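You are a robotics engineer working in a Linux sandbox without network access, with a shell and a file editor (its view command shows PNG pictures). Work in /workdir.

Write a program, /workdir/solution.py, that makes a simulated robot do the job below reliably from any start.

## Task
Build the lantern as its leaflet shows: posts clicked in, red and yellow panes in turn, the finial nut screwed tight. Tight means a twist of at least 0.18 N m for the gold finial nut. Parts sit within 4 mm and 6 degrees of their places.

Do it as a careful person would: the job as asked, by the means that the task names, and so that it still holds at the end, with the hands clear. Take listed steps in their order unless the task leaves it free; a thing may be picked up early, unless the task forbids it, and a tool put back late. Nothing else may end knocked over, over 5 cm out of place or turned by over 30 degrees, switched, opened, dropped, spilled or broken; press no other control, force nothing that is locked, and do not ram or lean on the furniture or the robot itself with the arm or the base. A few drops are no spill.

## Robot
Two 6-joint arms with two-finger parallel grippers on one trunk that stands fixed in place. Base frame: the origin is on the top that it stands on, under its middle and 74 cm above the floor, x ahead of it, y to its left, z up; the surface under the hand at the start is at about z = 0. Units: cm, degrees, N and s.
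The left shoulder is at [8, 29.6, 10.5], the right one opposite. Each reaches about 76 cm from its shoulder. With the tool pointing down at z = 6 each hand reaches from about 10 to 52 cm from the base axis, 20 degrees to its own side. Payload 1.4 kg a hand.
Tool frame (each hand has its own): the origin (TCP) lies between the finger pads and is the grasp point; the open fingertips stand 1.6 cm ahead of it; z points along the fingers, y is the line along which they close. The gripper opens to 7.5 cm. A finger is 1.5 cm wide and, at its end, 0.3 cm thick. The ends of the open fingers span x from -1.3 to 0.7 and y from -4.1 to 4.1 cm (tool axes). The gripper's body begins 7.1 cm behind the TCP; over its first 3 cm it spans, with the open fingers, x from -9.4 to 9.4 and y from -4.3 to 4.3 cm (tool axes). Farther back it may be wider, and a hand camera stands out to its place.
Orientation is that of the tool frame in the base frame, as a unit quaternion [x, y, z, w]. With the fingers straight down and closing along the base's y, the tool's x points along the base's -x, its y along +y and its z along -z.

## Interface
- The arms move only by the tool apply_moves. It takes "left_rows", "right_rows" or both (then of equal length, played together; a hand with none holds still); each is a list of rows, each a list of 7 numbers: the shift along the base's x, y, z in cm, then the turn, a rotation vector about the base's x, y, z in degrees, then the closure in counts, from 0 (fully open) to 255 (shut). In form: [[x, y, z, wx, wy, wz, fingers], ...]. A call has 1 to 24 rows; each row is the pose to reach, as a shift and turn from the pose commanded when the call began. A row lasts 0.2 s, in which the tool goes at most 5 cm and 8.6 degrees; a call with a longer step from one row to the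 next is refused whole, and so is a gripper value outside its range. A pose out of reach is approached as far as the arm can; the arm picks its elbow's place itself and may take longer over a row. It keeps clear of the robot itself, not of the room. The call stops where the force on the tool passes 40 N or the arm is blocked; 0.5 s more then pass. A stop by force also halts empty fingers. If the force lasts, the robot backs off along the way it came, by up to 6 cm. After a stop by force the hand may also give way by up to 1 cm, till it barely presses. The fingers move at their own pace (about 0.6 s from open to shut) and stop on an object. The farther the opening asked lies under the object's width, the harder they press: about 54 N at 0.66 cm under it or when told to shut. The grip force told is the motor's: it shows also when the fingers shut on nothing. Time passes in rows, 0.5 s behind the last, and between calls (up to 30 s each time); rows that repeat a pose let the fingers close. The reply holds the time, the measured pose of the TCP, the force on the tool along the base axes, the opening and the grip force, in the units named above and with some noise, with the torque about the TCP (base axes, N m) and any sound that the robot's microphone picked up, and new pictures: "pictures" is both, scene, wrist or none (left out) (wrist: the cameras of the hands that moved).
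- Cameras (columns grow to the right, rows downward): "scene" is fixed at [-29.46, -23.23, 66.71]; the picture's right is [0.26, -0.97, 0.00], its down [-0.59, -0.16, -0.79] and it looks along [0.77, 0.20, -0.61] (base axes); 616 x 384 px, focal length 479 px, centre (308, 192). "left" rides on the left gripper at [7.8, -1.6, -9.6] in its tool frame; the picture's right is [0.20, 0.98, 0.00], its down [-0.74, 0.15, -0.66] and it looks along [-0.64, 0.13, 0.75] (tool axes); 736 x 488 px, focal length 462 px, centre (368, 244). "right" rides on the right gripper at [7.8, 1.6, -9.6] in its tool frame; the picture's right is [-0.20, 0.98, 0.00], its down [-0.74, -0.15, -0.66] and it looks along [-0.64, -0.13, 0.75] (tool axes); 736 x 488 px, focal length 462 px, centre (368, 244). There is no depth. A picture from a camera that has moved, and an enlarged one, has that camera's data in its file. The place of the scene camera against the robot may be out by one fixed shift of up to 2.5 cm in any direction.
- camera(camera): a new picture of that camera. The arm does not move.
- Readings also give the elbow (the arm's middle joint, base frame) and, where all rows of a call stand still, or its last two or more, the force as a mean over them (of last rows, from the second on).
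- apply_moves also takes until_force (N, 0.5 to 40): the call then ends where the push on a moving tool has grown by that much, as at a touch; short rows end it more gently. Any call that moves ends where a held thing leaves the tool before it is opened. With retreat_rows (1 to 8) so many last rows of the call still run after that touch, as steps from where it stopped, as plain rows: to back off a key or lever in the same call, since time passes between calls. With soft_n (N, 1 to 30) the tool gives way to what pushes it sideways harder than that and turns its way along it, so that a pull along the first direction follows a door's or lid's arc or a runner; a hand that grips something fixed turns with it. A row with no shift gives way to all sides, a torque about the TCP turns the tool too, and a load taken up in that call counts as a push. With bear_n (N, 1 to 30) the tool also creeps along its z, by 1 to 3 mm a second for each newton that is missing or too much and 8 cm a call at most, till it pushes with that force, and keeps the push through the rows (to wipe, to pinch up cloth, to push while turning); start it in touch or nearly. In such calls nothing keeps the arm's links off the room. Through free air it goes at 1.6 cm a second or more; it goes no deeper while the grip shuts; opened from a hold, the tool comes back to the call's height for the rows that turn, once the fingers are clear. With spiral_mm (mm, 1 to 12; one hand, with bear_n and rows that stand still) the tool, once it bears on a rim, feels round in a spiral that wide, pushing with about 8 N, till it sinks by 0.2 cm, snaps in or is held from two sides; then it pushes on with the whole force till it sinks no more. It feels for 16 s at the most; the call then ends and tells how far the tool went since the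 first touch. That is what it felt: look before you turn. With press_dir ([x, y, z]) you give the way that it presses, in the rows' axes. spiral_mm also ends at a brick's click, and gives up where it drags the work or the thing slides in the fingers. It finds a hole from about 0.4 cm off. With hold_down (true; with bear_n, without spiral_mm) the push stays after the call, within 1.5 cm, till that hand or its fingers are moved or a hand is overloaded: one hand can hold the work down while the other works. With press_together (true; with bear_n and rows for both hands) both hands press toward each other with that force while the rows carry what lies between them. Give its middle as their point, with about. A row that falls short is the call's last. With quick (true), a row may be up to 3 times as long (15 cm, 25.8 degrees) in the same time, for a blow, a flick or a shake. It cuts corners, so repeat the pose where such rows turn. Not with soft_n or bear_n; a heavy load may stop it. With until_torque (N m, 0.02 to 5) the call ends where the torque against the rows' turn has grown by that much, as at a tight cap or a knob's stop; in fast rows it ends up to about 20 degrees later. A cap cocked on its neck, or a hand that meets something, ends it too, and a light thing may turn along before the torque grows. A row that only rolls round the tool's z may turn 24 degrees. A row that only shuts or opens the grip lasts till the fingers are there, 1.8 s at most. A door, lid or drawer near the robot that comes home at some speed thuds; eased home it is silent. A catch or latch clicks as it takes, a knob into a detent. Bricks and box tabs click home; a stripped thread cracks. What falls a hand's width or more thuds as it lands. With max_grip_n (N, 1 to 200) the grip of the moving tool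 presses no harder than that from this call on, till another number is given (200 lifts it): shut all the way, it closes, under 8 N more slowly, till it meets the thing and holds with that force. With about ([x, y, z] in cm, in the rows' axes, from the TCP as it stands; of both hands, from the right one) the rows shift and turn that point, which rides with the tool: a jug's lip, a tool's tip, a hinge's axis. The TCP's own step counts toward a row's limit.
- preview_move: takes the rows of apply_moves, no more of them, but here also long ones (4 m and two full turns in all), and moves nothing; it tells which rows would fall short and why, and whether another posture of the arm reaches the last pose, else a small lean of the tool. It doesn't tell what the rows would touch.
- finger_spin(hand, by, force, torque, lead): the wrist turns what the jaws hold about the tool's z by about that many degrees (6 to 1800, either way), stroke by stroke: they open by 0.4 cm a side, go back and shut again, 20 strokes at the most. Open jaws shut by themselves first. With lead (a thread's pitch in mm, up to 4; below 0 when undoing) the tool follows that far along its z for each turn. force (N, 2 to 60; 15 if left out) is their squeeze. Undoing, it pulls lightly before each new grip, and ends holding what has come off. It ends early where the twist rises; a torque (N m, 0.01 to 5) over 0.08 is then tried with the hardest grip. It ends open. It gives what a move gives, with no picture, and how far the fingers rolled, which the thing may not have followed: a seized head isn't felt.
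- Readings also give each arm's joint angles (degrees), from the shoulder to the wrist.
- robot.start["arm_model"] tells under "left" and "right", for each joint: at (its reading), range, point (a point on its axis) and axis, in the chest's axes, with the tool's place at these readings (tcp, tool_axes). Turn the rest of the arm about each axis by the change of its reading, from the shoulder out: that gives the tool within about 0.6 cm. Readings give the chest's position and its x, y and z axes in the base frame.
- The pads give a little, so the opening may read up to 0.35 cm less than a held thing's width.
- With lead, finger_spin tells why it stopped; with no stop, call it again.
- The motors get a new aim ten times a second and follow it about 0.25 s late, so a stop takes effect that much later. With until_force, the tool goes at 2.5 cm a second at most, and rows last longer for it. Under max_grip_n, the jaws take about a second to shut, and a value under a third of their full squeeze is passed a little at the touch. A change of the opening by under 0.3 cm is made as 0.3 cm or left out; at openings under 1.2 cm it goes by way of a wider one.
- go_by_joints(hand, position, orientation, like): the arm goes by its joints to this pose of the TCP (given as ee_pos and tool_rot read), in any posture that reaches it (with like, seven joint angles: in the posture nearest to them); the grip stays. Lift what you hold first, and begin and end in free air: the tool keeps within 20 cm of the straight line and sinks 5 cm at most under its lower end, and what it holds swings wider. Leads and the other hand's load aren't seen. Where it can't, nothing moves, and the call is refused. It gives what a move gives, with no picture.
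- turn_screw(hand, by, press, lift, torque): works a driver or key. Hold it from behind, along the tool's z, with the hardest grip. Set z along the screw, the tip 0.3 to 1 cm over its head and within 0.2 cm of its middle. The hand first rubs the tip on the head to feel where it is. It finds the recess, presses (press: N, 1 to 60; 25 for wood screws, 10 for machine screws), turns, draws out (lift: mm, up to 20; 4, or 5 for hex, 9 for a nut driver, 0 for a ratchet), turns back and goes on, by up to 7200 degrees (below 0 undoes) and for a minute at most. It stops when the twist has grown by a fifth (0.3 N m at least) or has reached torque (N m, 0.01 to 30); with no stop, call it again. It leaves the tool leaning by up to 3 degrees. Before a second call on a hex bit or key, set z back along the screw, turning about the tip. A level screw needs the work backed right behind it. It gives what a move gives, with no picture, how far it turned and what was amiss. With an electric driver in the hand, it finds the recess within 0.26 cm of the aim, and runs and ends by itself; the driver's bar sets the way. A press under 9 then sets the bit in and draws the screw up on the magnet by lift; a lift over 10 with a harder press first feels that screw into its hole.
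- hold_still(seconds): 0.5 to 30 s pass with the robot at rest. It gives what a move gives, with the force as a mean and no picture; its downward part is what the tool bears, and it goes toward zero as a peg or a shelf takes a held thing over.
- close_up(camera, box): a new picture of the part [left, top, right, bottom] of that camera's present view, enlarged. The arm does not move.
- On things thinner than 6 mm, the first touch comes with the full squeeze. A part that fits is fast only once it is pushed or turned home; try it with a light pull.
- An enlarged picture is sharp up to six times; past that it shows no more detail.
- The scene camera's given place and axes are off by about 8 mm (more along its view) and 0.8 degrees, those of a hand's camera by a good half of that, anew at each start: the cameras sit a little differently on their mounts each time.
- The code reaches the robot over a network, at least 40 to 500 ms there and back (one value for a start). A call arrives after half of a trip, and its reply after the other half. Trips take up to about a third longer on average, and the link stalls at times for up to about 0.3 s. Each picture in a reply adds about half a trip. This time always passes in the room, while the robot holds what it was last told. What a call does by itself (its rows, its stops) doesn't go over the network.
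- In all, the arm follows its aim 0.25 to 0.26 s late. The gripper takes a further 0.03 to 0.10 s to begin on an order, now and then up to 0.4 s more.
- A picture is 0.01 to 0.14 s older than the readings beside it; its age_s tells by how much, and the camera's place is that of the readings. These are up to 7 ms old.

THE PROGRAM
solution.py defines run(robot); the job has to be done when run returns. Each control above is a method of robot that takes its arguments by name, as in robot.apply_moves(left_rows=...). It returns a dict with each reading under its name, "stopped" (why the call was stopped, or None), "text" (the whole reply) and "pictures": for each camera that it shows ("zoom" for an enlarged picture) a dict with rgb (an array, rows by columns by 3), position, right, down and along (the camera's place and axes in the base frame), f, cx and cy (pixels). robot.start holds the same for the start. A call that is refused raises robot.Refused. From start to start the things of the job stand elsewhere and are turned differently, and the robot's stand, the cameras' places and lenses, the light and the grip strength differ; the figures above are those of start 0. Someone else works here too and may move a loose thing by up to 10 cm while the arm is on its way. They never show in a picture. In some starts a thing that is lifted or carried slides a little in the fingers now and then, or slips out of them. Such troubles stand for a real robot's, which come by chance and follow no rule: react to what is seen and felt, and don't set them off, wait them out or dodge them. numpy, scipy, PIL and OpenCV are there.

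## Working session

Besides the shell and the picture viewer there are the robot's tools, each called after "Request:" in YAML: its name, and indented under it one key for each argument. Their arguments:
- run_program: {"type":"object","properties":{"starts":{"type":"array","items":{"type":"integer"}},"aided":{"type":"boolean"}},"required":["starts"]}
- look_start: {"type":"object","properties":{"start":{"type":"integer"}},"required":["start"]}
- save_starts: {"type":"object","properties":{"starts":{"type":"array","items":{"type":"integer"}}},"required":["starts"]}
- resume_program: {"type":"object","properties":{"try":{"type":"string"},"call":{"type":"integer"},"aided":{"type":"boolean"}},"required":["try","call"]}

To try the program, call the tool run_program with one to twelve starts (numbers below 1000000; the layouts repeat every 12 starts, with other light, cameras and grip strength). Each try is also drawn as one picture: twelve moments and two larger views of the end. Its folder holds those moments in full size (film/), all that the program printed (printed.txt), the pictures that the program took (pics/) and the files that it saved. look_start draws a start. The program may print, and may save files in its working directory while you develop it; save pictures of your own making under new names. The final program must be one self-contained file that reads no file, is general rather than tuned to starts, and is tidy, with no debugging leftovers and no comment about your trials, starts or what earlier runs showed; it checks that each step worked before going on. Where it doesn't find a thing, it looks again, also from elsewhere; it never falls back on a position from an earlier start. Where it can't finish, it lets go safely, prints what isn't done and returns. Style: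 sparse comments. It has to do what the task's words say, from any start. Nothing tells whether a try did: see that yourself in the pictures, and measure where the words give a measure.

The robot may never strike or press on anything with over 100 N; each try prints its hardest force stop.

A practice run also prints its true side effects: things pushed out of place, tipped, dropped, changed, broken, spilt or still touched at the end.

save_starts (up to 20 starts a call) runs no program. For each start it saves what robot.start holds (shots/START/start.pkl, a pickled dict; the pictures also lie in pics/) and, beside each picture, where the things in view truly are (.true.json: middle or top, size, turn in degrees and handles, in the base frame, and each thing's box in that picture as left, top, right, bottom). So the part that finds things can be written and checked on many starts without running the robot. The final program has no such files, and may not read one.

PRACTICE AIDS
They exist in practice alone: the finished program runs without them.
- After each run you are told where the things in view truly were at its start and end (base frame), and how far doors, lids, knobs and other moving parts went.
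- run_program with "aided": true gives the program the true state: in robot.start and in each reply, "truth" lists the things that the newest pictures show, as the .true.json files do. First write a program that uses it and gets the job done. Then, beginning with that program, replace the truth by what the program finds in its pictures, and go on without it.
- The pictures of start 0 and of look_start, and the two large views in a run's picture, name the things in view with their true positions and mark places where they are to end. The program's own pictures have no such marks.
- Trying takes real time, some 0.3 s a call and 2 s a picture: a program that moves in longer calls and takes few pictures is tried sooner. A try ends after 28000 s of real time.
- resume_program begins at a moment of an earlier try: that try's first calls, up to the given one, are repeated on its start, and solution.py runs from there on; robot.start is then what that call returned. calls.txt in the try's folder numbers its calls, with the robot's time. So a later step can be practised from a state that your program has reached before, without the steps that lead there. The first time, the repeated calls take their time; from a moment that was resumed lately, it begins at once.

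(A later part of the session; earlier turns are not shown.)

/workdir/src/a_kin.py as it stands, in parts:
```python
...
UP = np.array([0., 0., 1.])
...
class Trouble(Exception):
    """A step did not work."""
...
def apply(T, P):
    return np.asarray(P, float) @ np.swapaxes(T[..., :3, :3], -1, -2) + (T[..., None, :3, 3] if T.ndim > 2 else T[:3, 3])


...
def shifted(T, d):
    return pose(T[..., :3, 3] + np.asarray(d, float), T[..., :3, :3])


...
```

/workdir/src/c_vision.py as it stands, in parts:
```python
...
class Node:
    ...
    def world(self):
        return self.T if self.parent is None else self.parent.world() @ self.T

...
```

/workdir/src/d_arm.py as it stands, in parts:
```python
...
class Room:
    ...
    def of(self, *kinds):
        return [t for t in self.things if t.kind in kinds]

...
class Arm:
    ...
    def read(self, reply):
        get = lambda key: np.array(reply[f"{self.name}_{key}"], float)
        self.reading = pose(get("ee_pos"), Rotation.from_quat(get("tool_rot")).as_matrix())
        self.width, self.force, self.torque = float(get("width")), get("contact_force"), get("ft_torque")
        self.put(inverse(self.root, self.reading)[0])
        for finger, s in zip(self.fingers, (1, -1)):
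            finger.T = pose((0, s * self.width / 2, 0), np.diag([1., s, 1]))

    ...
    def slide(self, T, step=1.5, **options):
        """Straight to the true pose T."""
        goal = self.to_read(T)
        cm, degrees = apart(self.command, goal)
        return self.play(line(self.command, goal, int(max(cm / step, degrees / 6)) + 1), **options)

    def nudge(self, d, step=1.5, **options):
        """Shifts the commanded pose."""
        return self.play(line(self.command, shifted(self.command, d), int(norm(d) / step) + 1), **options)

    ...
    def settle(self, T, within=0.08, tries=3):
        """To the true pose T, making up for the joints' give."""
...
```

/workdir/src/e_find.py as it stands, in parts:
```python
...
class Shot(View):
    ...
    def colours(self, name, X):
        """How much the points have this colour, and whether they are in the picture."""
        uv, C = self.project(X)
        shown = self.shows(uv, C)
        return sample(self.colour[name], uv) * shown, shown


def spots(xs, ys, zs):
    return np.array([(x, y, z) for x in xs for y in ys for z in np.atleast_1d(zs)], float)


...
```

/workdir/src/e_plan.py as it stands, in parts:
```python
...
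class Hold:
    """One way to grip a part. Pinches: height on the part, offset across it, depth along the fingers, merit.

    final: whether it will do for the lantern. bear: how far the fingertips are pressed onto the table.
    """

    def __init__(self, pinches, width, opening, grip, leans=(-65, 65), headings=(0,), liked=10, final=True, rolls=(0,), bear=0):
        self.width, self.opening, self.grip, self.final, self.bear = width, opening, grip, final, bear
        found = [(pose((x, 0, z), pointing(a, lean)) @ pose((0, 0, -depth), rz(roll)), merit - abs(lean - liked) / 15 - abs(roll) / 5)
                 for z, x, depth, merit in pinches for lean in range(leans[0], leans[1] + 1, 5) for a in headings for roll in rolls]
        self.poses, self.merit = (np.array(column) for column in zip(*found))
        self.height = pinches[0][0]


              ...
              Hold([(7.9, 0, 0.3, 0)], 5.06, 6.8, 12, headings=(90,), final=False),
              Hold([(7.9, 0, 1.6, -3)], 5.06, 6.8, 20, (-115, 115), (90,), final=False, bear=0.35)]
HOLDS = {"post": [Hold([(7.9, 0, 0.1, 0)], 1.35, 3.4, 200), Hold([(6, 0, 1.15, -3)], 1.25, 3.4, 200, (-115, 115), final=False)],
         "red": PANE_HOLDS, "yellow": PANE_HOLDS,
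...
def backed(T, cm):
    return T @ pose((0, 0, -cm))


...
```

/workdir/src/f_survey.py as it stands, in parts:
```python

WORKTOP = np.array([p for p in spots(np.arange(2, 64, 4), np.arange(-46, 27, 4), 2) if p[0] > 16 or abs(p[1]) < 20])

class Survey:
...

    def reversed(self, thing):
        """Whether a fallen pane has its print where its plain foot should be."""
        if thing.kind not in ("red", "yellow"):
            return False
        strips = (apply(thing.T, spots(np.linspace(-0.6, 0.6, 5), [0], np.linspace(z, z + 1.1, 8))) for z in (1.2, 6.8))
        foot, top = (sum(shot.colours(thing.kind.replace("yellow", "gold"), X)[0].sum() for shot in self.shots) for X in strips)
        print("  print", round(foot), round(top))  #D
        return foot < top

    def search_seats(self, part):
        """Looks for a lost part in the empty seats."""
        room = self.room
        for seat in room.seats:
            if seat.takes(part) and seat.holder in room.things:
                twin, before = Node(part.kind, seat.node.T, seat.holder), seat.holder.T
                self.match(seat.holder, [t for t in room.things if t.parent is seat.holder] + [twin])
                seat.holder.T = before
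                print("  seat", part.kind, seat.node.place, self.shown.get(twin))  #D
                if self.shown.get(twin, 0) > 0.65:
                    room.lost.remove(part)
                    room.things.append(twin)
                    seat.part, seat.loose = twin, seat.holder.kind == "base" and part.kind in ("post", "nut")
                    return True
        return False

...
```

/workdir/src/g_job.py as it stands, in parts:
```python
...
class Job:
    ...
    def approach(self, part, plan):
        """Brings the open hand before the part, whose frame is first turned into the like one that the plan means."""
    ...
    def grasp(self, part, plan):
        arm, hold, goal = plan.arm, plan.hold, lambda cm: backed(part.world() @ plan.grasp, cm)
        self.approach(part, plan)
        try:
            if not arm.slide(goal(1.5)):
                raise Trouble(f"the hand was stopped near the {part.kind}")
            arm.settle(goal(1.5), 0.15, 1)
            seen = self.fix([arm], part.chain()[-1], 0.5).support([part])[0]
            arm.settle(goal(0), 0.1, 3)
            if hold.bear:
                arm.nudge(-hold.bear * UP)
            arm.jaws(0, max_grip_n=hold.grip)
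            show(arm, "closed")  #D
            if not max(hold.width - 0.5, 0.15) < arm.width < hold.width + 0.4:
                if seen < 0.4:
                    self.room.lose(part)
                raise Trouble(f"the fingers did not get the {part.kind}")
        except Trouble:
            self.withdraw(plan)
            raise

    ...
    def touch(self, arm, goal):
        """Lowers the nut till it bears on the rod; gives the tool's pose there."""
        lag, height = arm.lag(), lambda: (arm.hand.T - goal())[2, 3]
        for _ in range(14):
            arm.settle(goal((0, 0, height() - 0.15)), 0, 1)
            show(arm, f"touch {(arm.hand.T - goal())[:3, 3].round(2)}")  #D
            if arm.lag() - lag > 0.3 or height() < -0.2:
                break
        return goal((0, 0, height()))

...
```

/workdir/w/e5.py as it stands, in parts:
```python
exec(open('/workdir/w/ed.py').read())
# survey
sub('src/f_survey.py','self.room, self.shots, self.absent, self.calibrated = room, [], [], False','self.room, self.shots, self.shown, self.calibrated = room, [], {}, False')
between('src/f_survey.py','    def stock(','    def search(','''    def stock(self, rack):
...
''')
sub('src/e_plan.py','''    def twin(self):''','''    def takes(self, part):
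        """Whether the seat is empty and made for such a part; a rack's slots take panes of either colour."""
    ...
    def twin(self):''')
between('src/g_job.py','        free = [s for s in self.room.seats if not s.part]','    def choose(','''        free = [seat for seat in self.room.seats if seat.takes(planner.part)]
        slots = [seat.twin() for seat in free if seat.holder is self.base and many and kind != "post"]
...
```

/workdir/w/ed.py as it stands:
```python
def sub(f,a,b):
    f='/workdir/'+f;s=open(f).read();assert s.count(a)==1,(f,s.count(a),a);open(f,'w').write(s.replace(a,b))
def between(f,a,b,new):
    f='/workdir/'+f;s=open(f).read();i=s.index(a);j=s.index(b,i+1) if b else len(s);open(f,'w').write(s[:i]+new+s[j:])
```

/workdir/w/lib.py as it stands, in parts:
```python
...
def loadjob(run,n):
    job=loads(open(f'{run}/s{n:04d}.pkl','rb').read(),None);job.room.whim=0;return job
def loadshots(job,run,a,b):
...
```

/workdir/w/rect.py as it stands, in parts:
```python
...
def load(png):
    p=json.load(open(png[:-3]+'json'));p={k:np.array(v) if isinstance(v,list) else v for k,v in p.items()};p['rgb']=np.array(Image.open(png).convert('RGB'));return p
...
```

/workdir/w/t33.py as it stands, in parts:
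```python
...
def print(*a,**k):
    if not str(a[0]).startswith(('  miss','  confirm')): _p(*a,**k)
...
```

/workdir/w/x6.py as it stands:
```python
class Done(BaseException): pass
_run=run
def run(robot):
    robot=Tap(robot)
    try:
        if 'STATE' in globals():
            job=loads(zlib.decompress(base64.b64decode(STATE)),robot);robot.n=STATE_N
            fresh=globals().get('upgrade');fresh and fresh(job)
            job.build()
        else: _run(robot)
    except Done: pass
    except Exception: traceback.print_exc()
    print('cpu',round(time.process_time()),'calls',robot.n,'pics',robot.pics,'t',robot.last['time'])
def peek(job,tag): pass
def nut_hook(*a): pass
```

View /tmp/m.png

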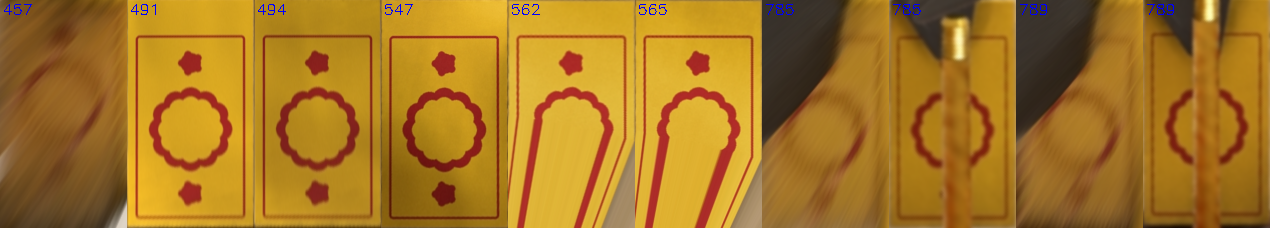

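```bash
cd /workdir && python3 - <<'E'
exec(open('/workdir/w/ed.py').read())
between('src/f_survey.py','    def reversed(self, thing):','    def search_seats(','''    def reversed(self, thing):
        """Whether a fallen pane has its print where its plain foot should be."""
        if thing.kind not in PRINT:
            return False
        colour, z = PRINT[thing.kind]
        patch = spots(np.linspace(-0.4, 0.4, 5), [0], np.linspace(-0.3, 0.3, 5))
        foot, top = (np.sum([shot.colours(colour, apply(thing.T, patch + h * UP)) for shot in self.shots], (0, 2)) for h in (9.1 - z, z))
        print("  print", foot, top)  #D
        return foot[0] * top[1] < top[0] * foot[1]

''')
sub('src/f_survey.py','''WORKTOP = ''','''PRINT = {"red": ("red", 7.05), "yellow": ("gold", 7.75)}
WORKTOP = ''')
sub('src/e_plan.py','''bear: how far the fingertips are pressed onto the table.''','''low: whether the fingertips have to feel for the table.''')
sub('src/e_plan.py','rolls=(0,), bear=0)','rolls=(0,), low=False)')
sub('src/e_plan.py','self.final, self.bear = width, opening, grip, final, bear','self.final, self.low = width, opening, grip, final, low')
sub('src/e_plan.py','final=False, bear=0.35)','final=False, low=True)')
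sub('src/e_plan.py','200, (-115, 115), final=False)','200, (-115, 115), final=False, low=True)')
sub('src/g_job.py','''lambda cm: backed(part.world() @ plan.grasp, cm)
        self.approach(part, plan)
        try:
            if not arm.slide(goal(1.5)):
                raise Trouble(f"the hand was stopped near the {part.kind}")
            arm.settle(goal(1.5), 0.15, 1)
''','''lambda d=(0, 0, 0): shifted(part.world() @ plan.grasp, d)
        self.approach(part, plan)
        try:
            if not arm.slide(backed(goal(), 1.5)):
                raise Trouble(f"the hand was stopped near the {part.kind}")
            arm.settle(backed(goal(), 1.5), 0.15, 1)
''')
sub('src/g_job.py','''            arm.settle(goal(0), 0.1, 3)
            if hold.bear:
                arm.nudge(-hold.bear * UP)
''','''            arm.settle(goal(0.5 * hold.low * UP), 0.1, 3)
            if hold.low:
                self.touch(arm, goal)
''')
sub('src/g_job.py','''"""Lowers the nut till it bears on the rod; gives the tool's pose there."""''','''"""Lowers the tool toward the goal till it bears on something; gives its pose there."""''')
E
cat > w/t46.py <<'E'
exec(open('/workdir/w/lib.py').read())
run='runs/027_start31'
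print([f[-9:] for f in sorted(glob.glob(run+'/s*.pkl'))])
for n,kind in ((245,'red'),(486,'yellow')):
    n=min((int(f[-8:-4]) for f in glob.glob(run+'/s*.pkl')),key=lambda m:abs(m-n));job=loadjob(run,n);sv=job.survey
    t=[t for t in job.room.of(kind) if t.parent is None][0]
    P=sorted((f for f in glob.glob(run+'/pics/*.png')),key=lambda f:int(f.split('/')[-1].split('_')[0]))
    ks=sorted(int(f[-8:-4]) for f in glob.glob(run+'/k*.pkl'));k=min(m for m in ks if m>n)
    i=pickle.load(open(f'{run}/k{k:04d}.pkl','rb'))['looks'][0][0][2];P=[f for f in P if '/000_' not in f]
    a,b=(int(P[j].split('/')[-1].split('_')[0]) for j in (i-9,i-2))
    sv.shots=loadshots(job,run,a,b);print(n,len(sv.shots),sv.reversed(t))
E
python3 w/t46.py; w/x.sh w/x6.py
```

```text
['s0049.pkl', 's0105.pkl', 's0133.pkl', 's0170.pkl', 's0207.pkl', 's0245.pkl', 's0262.pkl', 's0357.pkl', 's0415.pkl', 's0449.pkl', 's0487.pkl', 's0505.pkl', 's0540.pkl', 's0558.pkl', 's0574.pkl', 's0676.pkl', 's0681.pkl', 's0699.pkl', 's0716.pkl', 's0768.pkl']
  print [ 87.38 100.  ] [ 19.74 100.  ]
245 8 False
  print [62.36 98.  ] [50. 50.]
487 8 True
```

Request:
run_program:
  starts: [113,119,114]

```text
start 113: the program ran to its end; ended at 1069 s after 699 calls; force stops 0; side effects: none; picture: runs/028_start113/film.png
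truly, at the start (base frame, cm): lantern base middle [27.8, -14.5, 7.2], turned -59.0 degrees; red lantern pane middle [29.5, -32.2, 5.1], turned -96.0 degrees; yellow lantern pane middle [28.6, -40.7, 5.1], turned -96.0 degrees; red lantern pane middle [36.1, -41.5, 5.1], turned -96.0 degrees; yellow lantern pane middle [37.0, -32.9, 5.1], turned -96.0 degrees; red lantern pane middle [44.4, -33.7, 5.1], turned -96.0 degrees; yellow lantern pane middle [43.6, -42.3, 5.1], turned -96.0 degrees; ring light middle [44.5, 0.5, 2.2], turned 145.0 degrees; lantern roof middle [50.3, -14.6, 1.9], turned -95.0 degrees; lantern post middle [31.9, 20.8, 5.3], turned -94.0 degrees; lantern post middle [31.4, 13.9, 5.3], turned -94.0 degrees; lantern post middle [38.8, 20.3, 5.3], turned -94.0 degrees; lantern post middle [38.3, 13.4, 5.3], turned -94.0 degrees; lantern post middle [45.8, 19.8, 5.3], turned -94.0 degrees; lantern post middle [45.3, 12.9, 5.3], turned -94.0 degrees; gold finial nut middle [51.6, 6.2, 1.3], turned 145.0 degrees
truly, at the end (base frame, cm): lantern base middle [27.7, -14.6, 7.2], turned -59.0 degrees; red lantern pane middle [22.3, -11.6, 5.7], turned 61.0 degrees; yellow lantern pane middle [27.6, -8.4, 5.7], turned 1.0 degrees; ring light middle [27.8, -14.7, 4.8], turned 127.0 degrees; lantern roof middle [27.7, -14.6, 11.6], turned -119.0 degrees; lantern post middle [20.5, -14.7, 5.9], turned -149.0 degrees; lantern post middle [24.0, -8.5, 5.9], turned -139.0 degrees; lantern post middle [31.2, -8.4, 5.9], turned -122.0 degrees; gold finial nut middle [27.7, -14.6, 15.3], turned 6.0 degrees; fork carton middle [31.0, 29.4, 2.8], turned -90.0 degrees; short gold divider middle [31.0, 33.4, 1.8], turned 0.0 degrees; long gold divider middle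 [38.5, 36.9, 1.8], turned 0.0 degrees; pane holder middle [36.5, -37.2, 1.0], turned -96.0 degrees; divider holder middle [38.5, 32.7, 0.7], turned -90.0 degrees; short gold divider middle [46.0, 29.9, 1.8], turned 0.0 degrees; short gold divider middle [46.0, 33.4, 1.8], turned 0.0 degrees
g [-2.6  0.2  2.8] F [-2.2 -2.1  1.8] tq [-0.17  0.08  0.05] w 2.53 []
  [614] turn 129 646 right lag [-2.3  0.4  1.8] F [-2.4 -3.4 -0.8] tq [ 0.13 -0.2   0.1 ] w 2.53 []
  [619] turn 129 775 right lag [-2.1  0.1  2. ] F [-2.5 -2.2 -1. ] tq [ 0.22 -0.21  0.  ] w 2.53 []
  [624] turn 129 905 right lag [-2.7  0.1  2. ] F [-0.8 -0.9  1.6] tq [-0.34  0.24  0.05] w 2.55 []
  [629] turn 129 1033 right lag [-2.4 -0.5  3. ] F [-2.5 -2.1  4. ] tq [-0.4   0.28  0.1 ] w 2.53 []
  [634] turn 129 1162 right lag [-2.5  0.3  2.6] F [-0.8 -1.8  0.2] tq [-0.25  0.3   0.01] w 2.53 []
  [639] turn 129 1291 right lag [-3.1  0.4  2.6] F [3.6 2.7 5.6] tq [-0.32  0.44  0.07] w 2.53 []
  [644] turn 129 1420 right lag [-3.2  0.6  1.9] F [ 1.6 -1.2 -1.2] tq [0.23 0.22 0.09] w 2.53 []
  [649] turn 129 1550 right lag [-2.3  0.2  2.6] F [-1.2 -1.7 -0.2] tq [-0.31  0.25  0.07] w 2.53 []
  [654] turn 129 1679 right lag [-2.1  0.2  2. ] F [-3.5 -4.7 -3.8] tq [ 0.39 -0.28  0.08] w 2.53 []
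  [659] turn 129 1808 right lag [-2.1  0.1  3.2] F [-1.3 -3.  -0.2] tq [-0.21  0.28  0.13] w 2.53 []
  CUT right 664 q [ 36. -10. 105.  67.  11. -39.] tcp [ 25.98 -14.72  15.67] cam [ 22.58 -24.17  21.86] elbow [4.01, -31.39, 36.5] F [-1.3 -0.6 -2. ] ["right joints allow a turn about the tool's z of: [170.0, -80.0]", 'stopped in row 6 (right hand): the torque grew by the amount asked; the commanded pose is now the measured one']
  [664] turn 29 1937 right lag [0. 0. 0.] F [-1.3 -0.6 -2. ] tq [-0.08 -0.15  0.13] w 2.55 ['stopped in row 6 (right hand): the torque grew by the amount asked; the commanded pose is now the measured one']
  [665] tighten 34 0.08 right lag [-2.  -0.5  2.3] F [-0.6  1.2 11. ] tq [-0.32 -0.13  0.24] w 2.55 []
  [666] tighten 32 0.08 right lag [-2.1  0.2  2.3] F [ 0.2 -0.9 11.5] tq [-0.07  0.18  0.35] w 2.55 []
  [667] tighten 30 0.08 right lag [-1.5 -0.8  2.6] F [-0.5  0.6  9.6] tq [-0.21 -0.12  0.38] w 2.55 []
  [668] tighten 28 0.08 right lag [-1.5 -0.7  2.5] F [-2.   1.8  9.5] tq [-0.32 -0.13  0.38] w 2.55 []
  [669] tighten 26 0.08 right lag [-1.7 -0.2  2.6] F [-3.9 -3.2  4.9] tq [ 0.03 -0.17  0.44] w 2.55 []
The nut's twist is 0.35 N m.
  [676] fix base: 0.00:0 all 0.90:176 | 0.00:0 all 0.00:0 palm(0.6,0.1) palm(0.0,0.0) base(0.1,0.1)
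  confirm nut [ 0.85 27.99] 0.33 2.4 None
  sweep 1415 [0.11 0.24 0.81]
  review base 0.87 [0.3 0.2] [0.5 1.  0.8]
  review pane rack 0.96 [0.1 0. ] []
  review post rack 0.94 [0.1 0.5] []
The lantern is built.
cpu 75 calls 699 pics 157 t 1068.5

start 119: the program ran to its end; ended at 1736 s after 989 calls; force stops 0; side effects: none; picture: runs/028_start119/film.png
truly, at the start (base frame, cm): lantern base middle [36.0, -7.0, 7.2], turned -14.0 degrees; red lantern pane middle [52.5, -5.3, 5.1], turned -3.0 degrees; yellow lantern pane middle [61.1, -5.8, 5.1], turned -3.0 degrees; red lantern pane middle [61.5, 1.7, 5.1], turned -3.0 degrees; yellow lantern pane middle [52.9, 2.2, 5.1], turned -3.0 degrees; red lantern pane middle [53.4, 9.7, 5.1], turned -3.0 degrees; yellow lantern pane middle [61.9, 9.2, 5.1], turned -3.0 degrees; ring light middle [3.1, 14.7, 2.2], turned 36.0 degrees; lantern roof middle [34.2, 16.7, 1.9], turned -1.0 degrees; lantern post middle [13.0, 0.5, 5.3], turned 4.0 degrees; lantern post middle [20.0, 0.9, 5.3], turned 4.0 degrees; lantern post middle [12.5, 7.5, 5.3], turned 4.0 degrees; lantern post middle [19.5, 7.9, 5.3], turned 4.0 degrees; lantern post middle [12.0, 14.5, 5.3], turned 4.0 degrees; lantern post middle [19.0, 14.9, 5.3], turned 4.0 degrees; gold finial nut middle [16.2, -10.0, 1.3], turned 152.0 degrees
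truly, at the end (base frame, cm): lantern base middle [35.9, -6.9, 7.2], turned -15.0 degrees; red lantern pane middle [31.5, -2.5, 5.7], turned 46.0 degrees; red lantern pane middle [34.4, -12.9, 5.7], turned -15.0 degrees; yellow lantern pane middle [29.9, -8.5, 5.7], turned -75.0 degrees; lantern roof middle [35.9, -6.8, 11.6], turned -15.0 degrees; lantern post middle [28.9, -5.1, 5.9], turned 57.0 degrees; lantern post middle [34.0, 0.0, 5.9], turned -33.0 degrees; lantern post middle [30.8, -12.0, 5.9], turned -37.0 degrees; gold finial nut middle [35.9, -6.9, 15.3], turned 105.0 degrees; lantern leaflet middle [36.0, 37.1, 13.3], turned 0.0 degrees; post holder middle [16.0, 7.7, 1.0], turned 4.0 degrees

  [891] turn 130 260 right lag [-2.2  1.   3. ] F [-1.4 -3.2  0. ] tq [0.35 0.03 0.08] w 2.48 []
  [896] turn 130 390 right lag [-1.6  1.7  2.4] F [-4.  -6.5 -0.2] tq [ 0.41 -0.06  0.09] w 2.52 []
  [901] turn 130 520 right lag [-3.   1.9  2.8] F [-4.9 -5.8 -0.3] tq [ 0.44 -0.1   0.1 ] w 2.52 []
  [906] turn 130 650 right lag [-3.3  1.6  2.2] F [-4.7 -5.5  1. ] tq [ 0.36 -0.28  0.06] w 2.52 []
  [911] turn 130 780 right lag [-2.2  1.3  3.2] F [1.6 1.8 1.7] tq [ 0.36 -0.26  0.05] w 2.52 []
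  [916] turn 130 910 right lag [-2.3  1.8  2. ] F [4.  3.5 0.2] tq [ 0.38 -0.11  0.07] w 2.52 []
  [921] turn 130 1039 right lag [-2.2  1.6  2.5] F [-4.8 -6.1 -0.3] tq [ 0.34 -0.25  0.05] w 2.48 []
  [926] turn 130 1169 right lag [-2.4  2.   3. ] F [-4.9 -5.7 -0.5] tq [ 0.38 -0.1   0.1 ] w 2.48 []
  [931] turn 130 1299 right lag [-3.8  2.4  2. ] F [-0.1 -1.4  0.1] tq [ 0.3  -0.13  0.1 ] w 2.52 []
  [936] turn 130 1429 right lag [-2.4  1.5  3.2] F [-5.3 -6.9  0.1] tq [ 0.44 -0.1   0.1 ] w 2.48 []
  [941] turn 130 1559 right lag [-2.1  2.2  2.7] F [-1.8 -1.7  0.2] tq [ 0.36 -0.21  0.06] w 2.48 []
  [946] turn 130 1689 right lag [-2.3  1.7  1.7] F [-4.6 -4.8 -3.8] tq [ 0.26 -0.12  0.  ] w 2.48 []
  [951] turn 130 1819 right lag [-2.6  1.4  2.8] F [-2.  -3.5  0.4] tq [ 0.4  -0.17  0.12] w 2.48 []
  CUT right 956 q [ 37.  17.  77.  70.  15. -48.] tcp [34.99 -6.68 15.53] cam [ 32.35 -16.92  22.19] elbow [13.8, -24.2, 35.8] F [-4.1 -1.7  0.6] ["right joints allow a turn about the tool's z of: [170.0, -70.0]", 'stopped in row 4 (right hand): the torque grew by the amount asked; the commanded pose is now the measured one']
  [956] turn 18 1949 right lag [0. 0. 0.] F [-4.1 -1.7  0.6] tq [-0.04 -0.09 -0.12] w 2.52 ['stopped in row 4 (right hand): the torque grew by the amount asked; the commanded pose is now the measured one']
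  [957] tighten 45 0.08 right lag [-2.6  0.2  1.5] F [1.9 0.6 4.7] tq [0.06 0.2  0.18] w 2.52 []
  [958] tighten 43 0.08 right lag [-2.7  0.1  1.4] F [0.9 0.  3.9] tq [-0.1   0.21  0.28] w 2.52 []
  [959] tighten 41 0.08 right lag [-2.6 -0.4  1.7] F [4.9 2.3 6.5] tq [-0.08  0.44  0.43] w 2.52 []
The nut's twist is 0.34 N m.
  [966] fix base: 0.00:0 all 0.96:174 | 0.00:0 all 0.00:0 palm(1.1,0.2) palm(0.0,0.0) base(0.2,0.3)
  confirm nut [ 0.96 26.51] 0.25 1.3 None
  sweep 928 [0.09 0.31 1.  ]
  review base 0.86 [0.4 1.2] [0.9 0.9]
  review pane rack 0.9 [0.2 0.3] []
  review post rack 0.76 [0.1 0.1] []
The lantern is built.
cpu 138 calls 989 pics 233 t 1736.0

start 114: the program ran to its end; ended at 1106 s after 713 calls; force stops 0; side effects: none; picture: runs/028_start114/film.png
truly, at the start (base frame, cm): lantern base middle [23.6, -12.6, 7.2], turned 23.0 degrees; red lantern pane middle [25.8, -32.8, 5.1], turned -89.0 degrees; yellow lantern pane middle [26.0, -41.4, 5.1], turned -89.0 degrees; red lantern pane middle [33.5, -41.2, 5.1], turned -89.0 degrees; yellow lantern pane middle [33.3, -32.6, 5.1], turned -89.0 degrees; red lantern pane middle [40.8, -32.4, 5.1], turned -89.0 degrees; yellow lantern pane middle [41.0, -41.0, 5.1], turned -89.0 degrees; ring light middle [51.6, -31.9, 2.2], turned -72.0 degrees; lantern roof middle [46.9, -13.1, 1.9], turned -94.0 degrees; lantern post middle [17.0, 21.3, 5.3], turned -99.0 degrees; lantern post middle [15.9, 14.4, 5.3], turned -99.0 degrees; lantern post middle [22.9, 13.3, 5.3], turned -99.0 degrees; lantern post middle [29.8, 12.3, 5.3], turned -99.0 degrees; gold finial nut middle [54.1, 9.7, 1.3], turned -113.0 degrees; short gold divider middle [41.0, 29.9, 1.8], turned 0.0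 degrees; short gold divider middle [41.0, 33.4, 1.8], turned 0.0 degrees
truly, at the end (base frame, cm): lantern base middle [23.3, -12.8, 7.2], turned 22.0 degrees; red lantern pane middle [16.9, -11.9, 5.7], turned 82.0 degrees; lantern roof middle [23.3, -12.7, 11.6], turned -96.0 degrees; lantern post middle [16.6, -15.5, 5.9], turned -146.0 degrees; lantern post middle [17.6, -8.4, 5.9], turned -175.0 degrees; gold finial nut middle [23.3, -12.8, 15.3], turned 173.0 degrees; fork carton middle [26.0, 29.4, 2.8], turned -90.0 degrees; short gold divider middle [26.0, 33.4, 1.8], turned 0.0 degrees; long gold divider middle [33.5, 36.9, 1.8], turned 0.0 degrees; divider holder middle [33.5, 32.7, 0.7], turned -90.0 degrees; pane holder middle [33.4, -36.9, 1.0], turned -89.0 degrees; short gold divider middle [41.0, 29.9, 1.8], turned 0.0 degrees; short gold divider middle [41.0, 33.4, 1.8], turned 0.0 degrees; post holder middle [23.4, 16.8, 1.0], turned -99.0 degrees; long red lid middle [44.0, 58.4, 3.2], turned -90.0 degrees
[1.3 1.4 6.2] tq [0.04 0.   0.02] w 2.52 []
  [647] turn 129 1168 right lag [-1.5 -2.7  3. ] F [ 1.  -0.2  2.9] tq [-0.13  0.15  0.04] w 2.49 []
  [652] turn 130 1297 right lag [-1.6 -2.3  2.6] F [-2.7 -5.6  1. ] tq [ 0.42 -0.15  0.07] w 2.49 []
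  [657] turn 130 1427 right lag [-1.5 -2.8  2.8] F [-3.1 -3.8  0.3] tq [ 0.32 -0.22 -0.03] w 2.49 []
  [662] turn 130 1557 right lag [-0.9 -2.7  2.6] F [-3.6 -4.4 -0.3] tq [ 0.39 -0.08  0.04] w 2.49 []
  [667] turn 129 1687 right lag [-1.4 -3.   2.5] F [ 0.2 -1.7  4. ] tq [-0.08  0.11  0.05] w 2.49 []
  CUT right 672 q [ 43.  -7. 102.  79. -10.  63.] tcp [ 22.97 -12.27  15.91] cam [13.86 -7.66 23.14] elbow [5.09, -30.8, 36.7] F [-0.7  0.6  0.6] ["right joints allow a turn about the tool's z of: [50.0, -200.0]", 'stopped in row 19 (right hand): the torque grew by the amount asked; the commanded pose is now the measured one']
  [672] turn 127 1816 right lag [0. 0. 0.] F [-0.7  0.6  0.6] tq [-0.03  0.03 -0.13] w 2.49 ['stopped in row 19 (right hand): the torque grew by the amount asked; the commanded pose is now the measured one']
  [673] tighten -64 0.05 right lag [-2.3 -2.2  1.9] F [-2.2 -2.2  5.6] tq [ 0.12 -0.09  0.07] w 2.49 []
  [674] tighten -66 0.05 right lag [-1.6 -3.   2. ] F [-3.  -2.2  5.4] tq [0.06 0.   0.23] w 2.49 []
  [675] tighten -68 0.05 right lag [-1.5 -3.1  2. ] F [-2.1 -2.5  5.9] tq [-0.11  0.06  0.35] w 2.49 []
  CUT right 680 q [ 43.  -6. 102.  80.  14. -59.] tcp [ 23.29 -12.84  15.95] cam [ 24.7  -22.95  23.19] elbow [5.41, -30.59, 36.8] F [-1.9 -1.2  0. ] ["right joints allow a turn about the tool's z of: [190.0, -50.0]", 'stopped in row 3 (right hand): the torque grew by the amount asked; the commanded pose is now the measured one']
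  [680] turn 4 1946 right lag [0. 0. 0.] F [-1.9 -1.2  0. ] tq [-0.02  0.04 -0.18] w 2.49 ['stopped in row 3 (right hand): the torque grew by the amount asked; the commanded pose is now the measured one']
  [681] tighten 59 0.05 right lag [-3.1 -2.9  2.3] F [1.7 0.9 9.6] tq [-0.03  0.16  0.17] w 2.49 []
  [682] tighten 57 0.05 right lag [-3.1 -2.7  2.2] F [-1.  -2.5  6.5] tq [ 0.15 -0.04  0.47] w 2.49 []
The nut's twist is 0.42 N m.
  [689] fix base: 0.00:0 all 0.94:181 | 0.00:0 all 0.00:0 palm(2.8,0.1) palm(0.0,0.0) base(0.6,0.2)
  confirm nut [ 0.93 26.79] 0.19 1.0 None
  sweep 1292 [0.1  0.25 0.53]
  review base 0.9 [0.4 1.1] [1.]
  review pane rack 0.96 [0.1 0. ] []
  review post rack 0.86 [0.2 0.1] []
The lantern is built.
cpu 76 calls 713 pics 167 t 1106.2
```

```bash
cd /workdir; ls; ls runs | tail; wc -l src/*.py
```

```text
__pycache__
pics
runs
shots
solution.py
src
start0
w
022_start21
023_start26
024_start25
025_start104
025_start107
026_start28
027_start31
028_start113
028_start114
028_start119
   141 src/a_kin.py
    80 src/b_shapes.py
   304 src/c_vision.py
   407 src/d_arm.py
   116 src/e_find.py
   206 src/e_plan.py
   238 src/f_survey.py
   508 src/g_job.py
    11 src/h_run.py
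  2011 total
```

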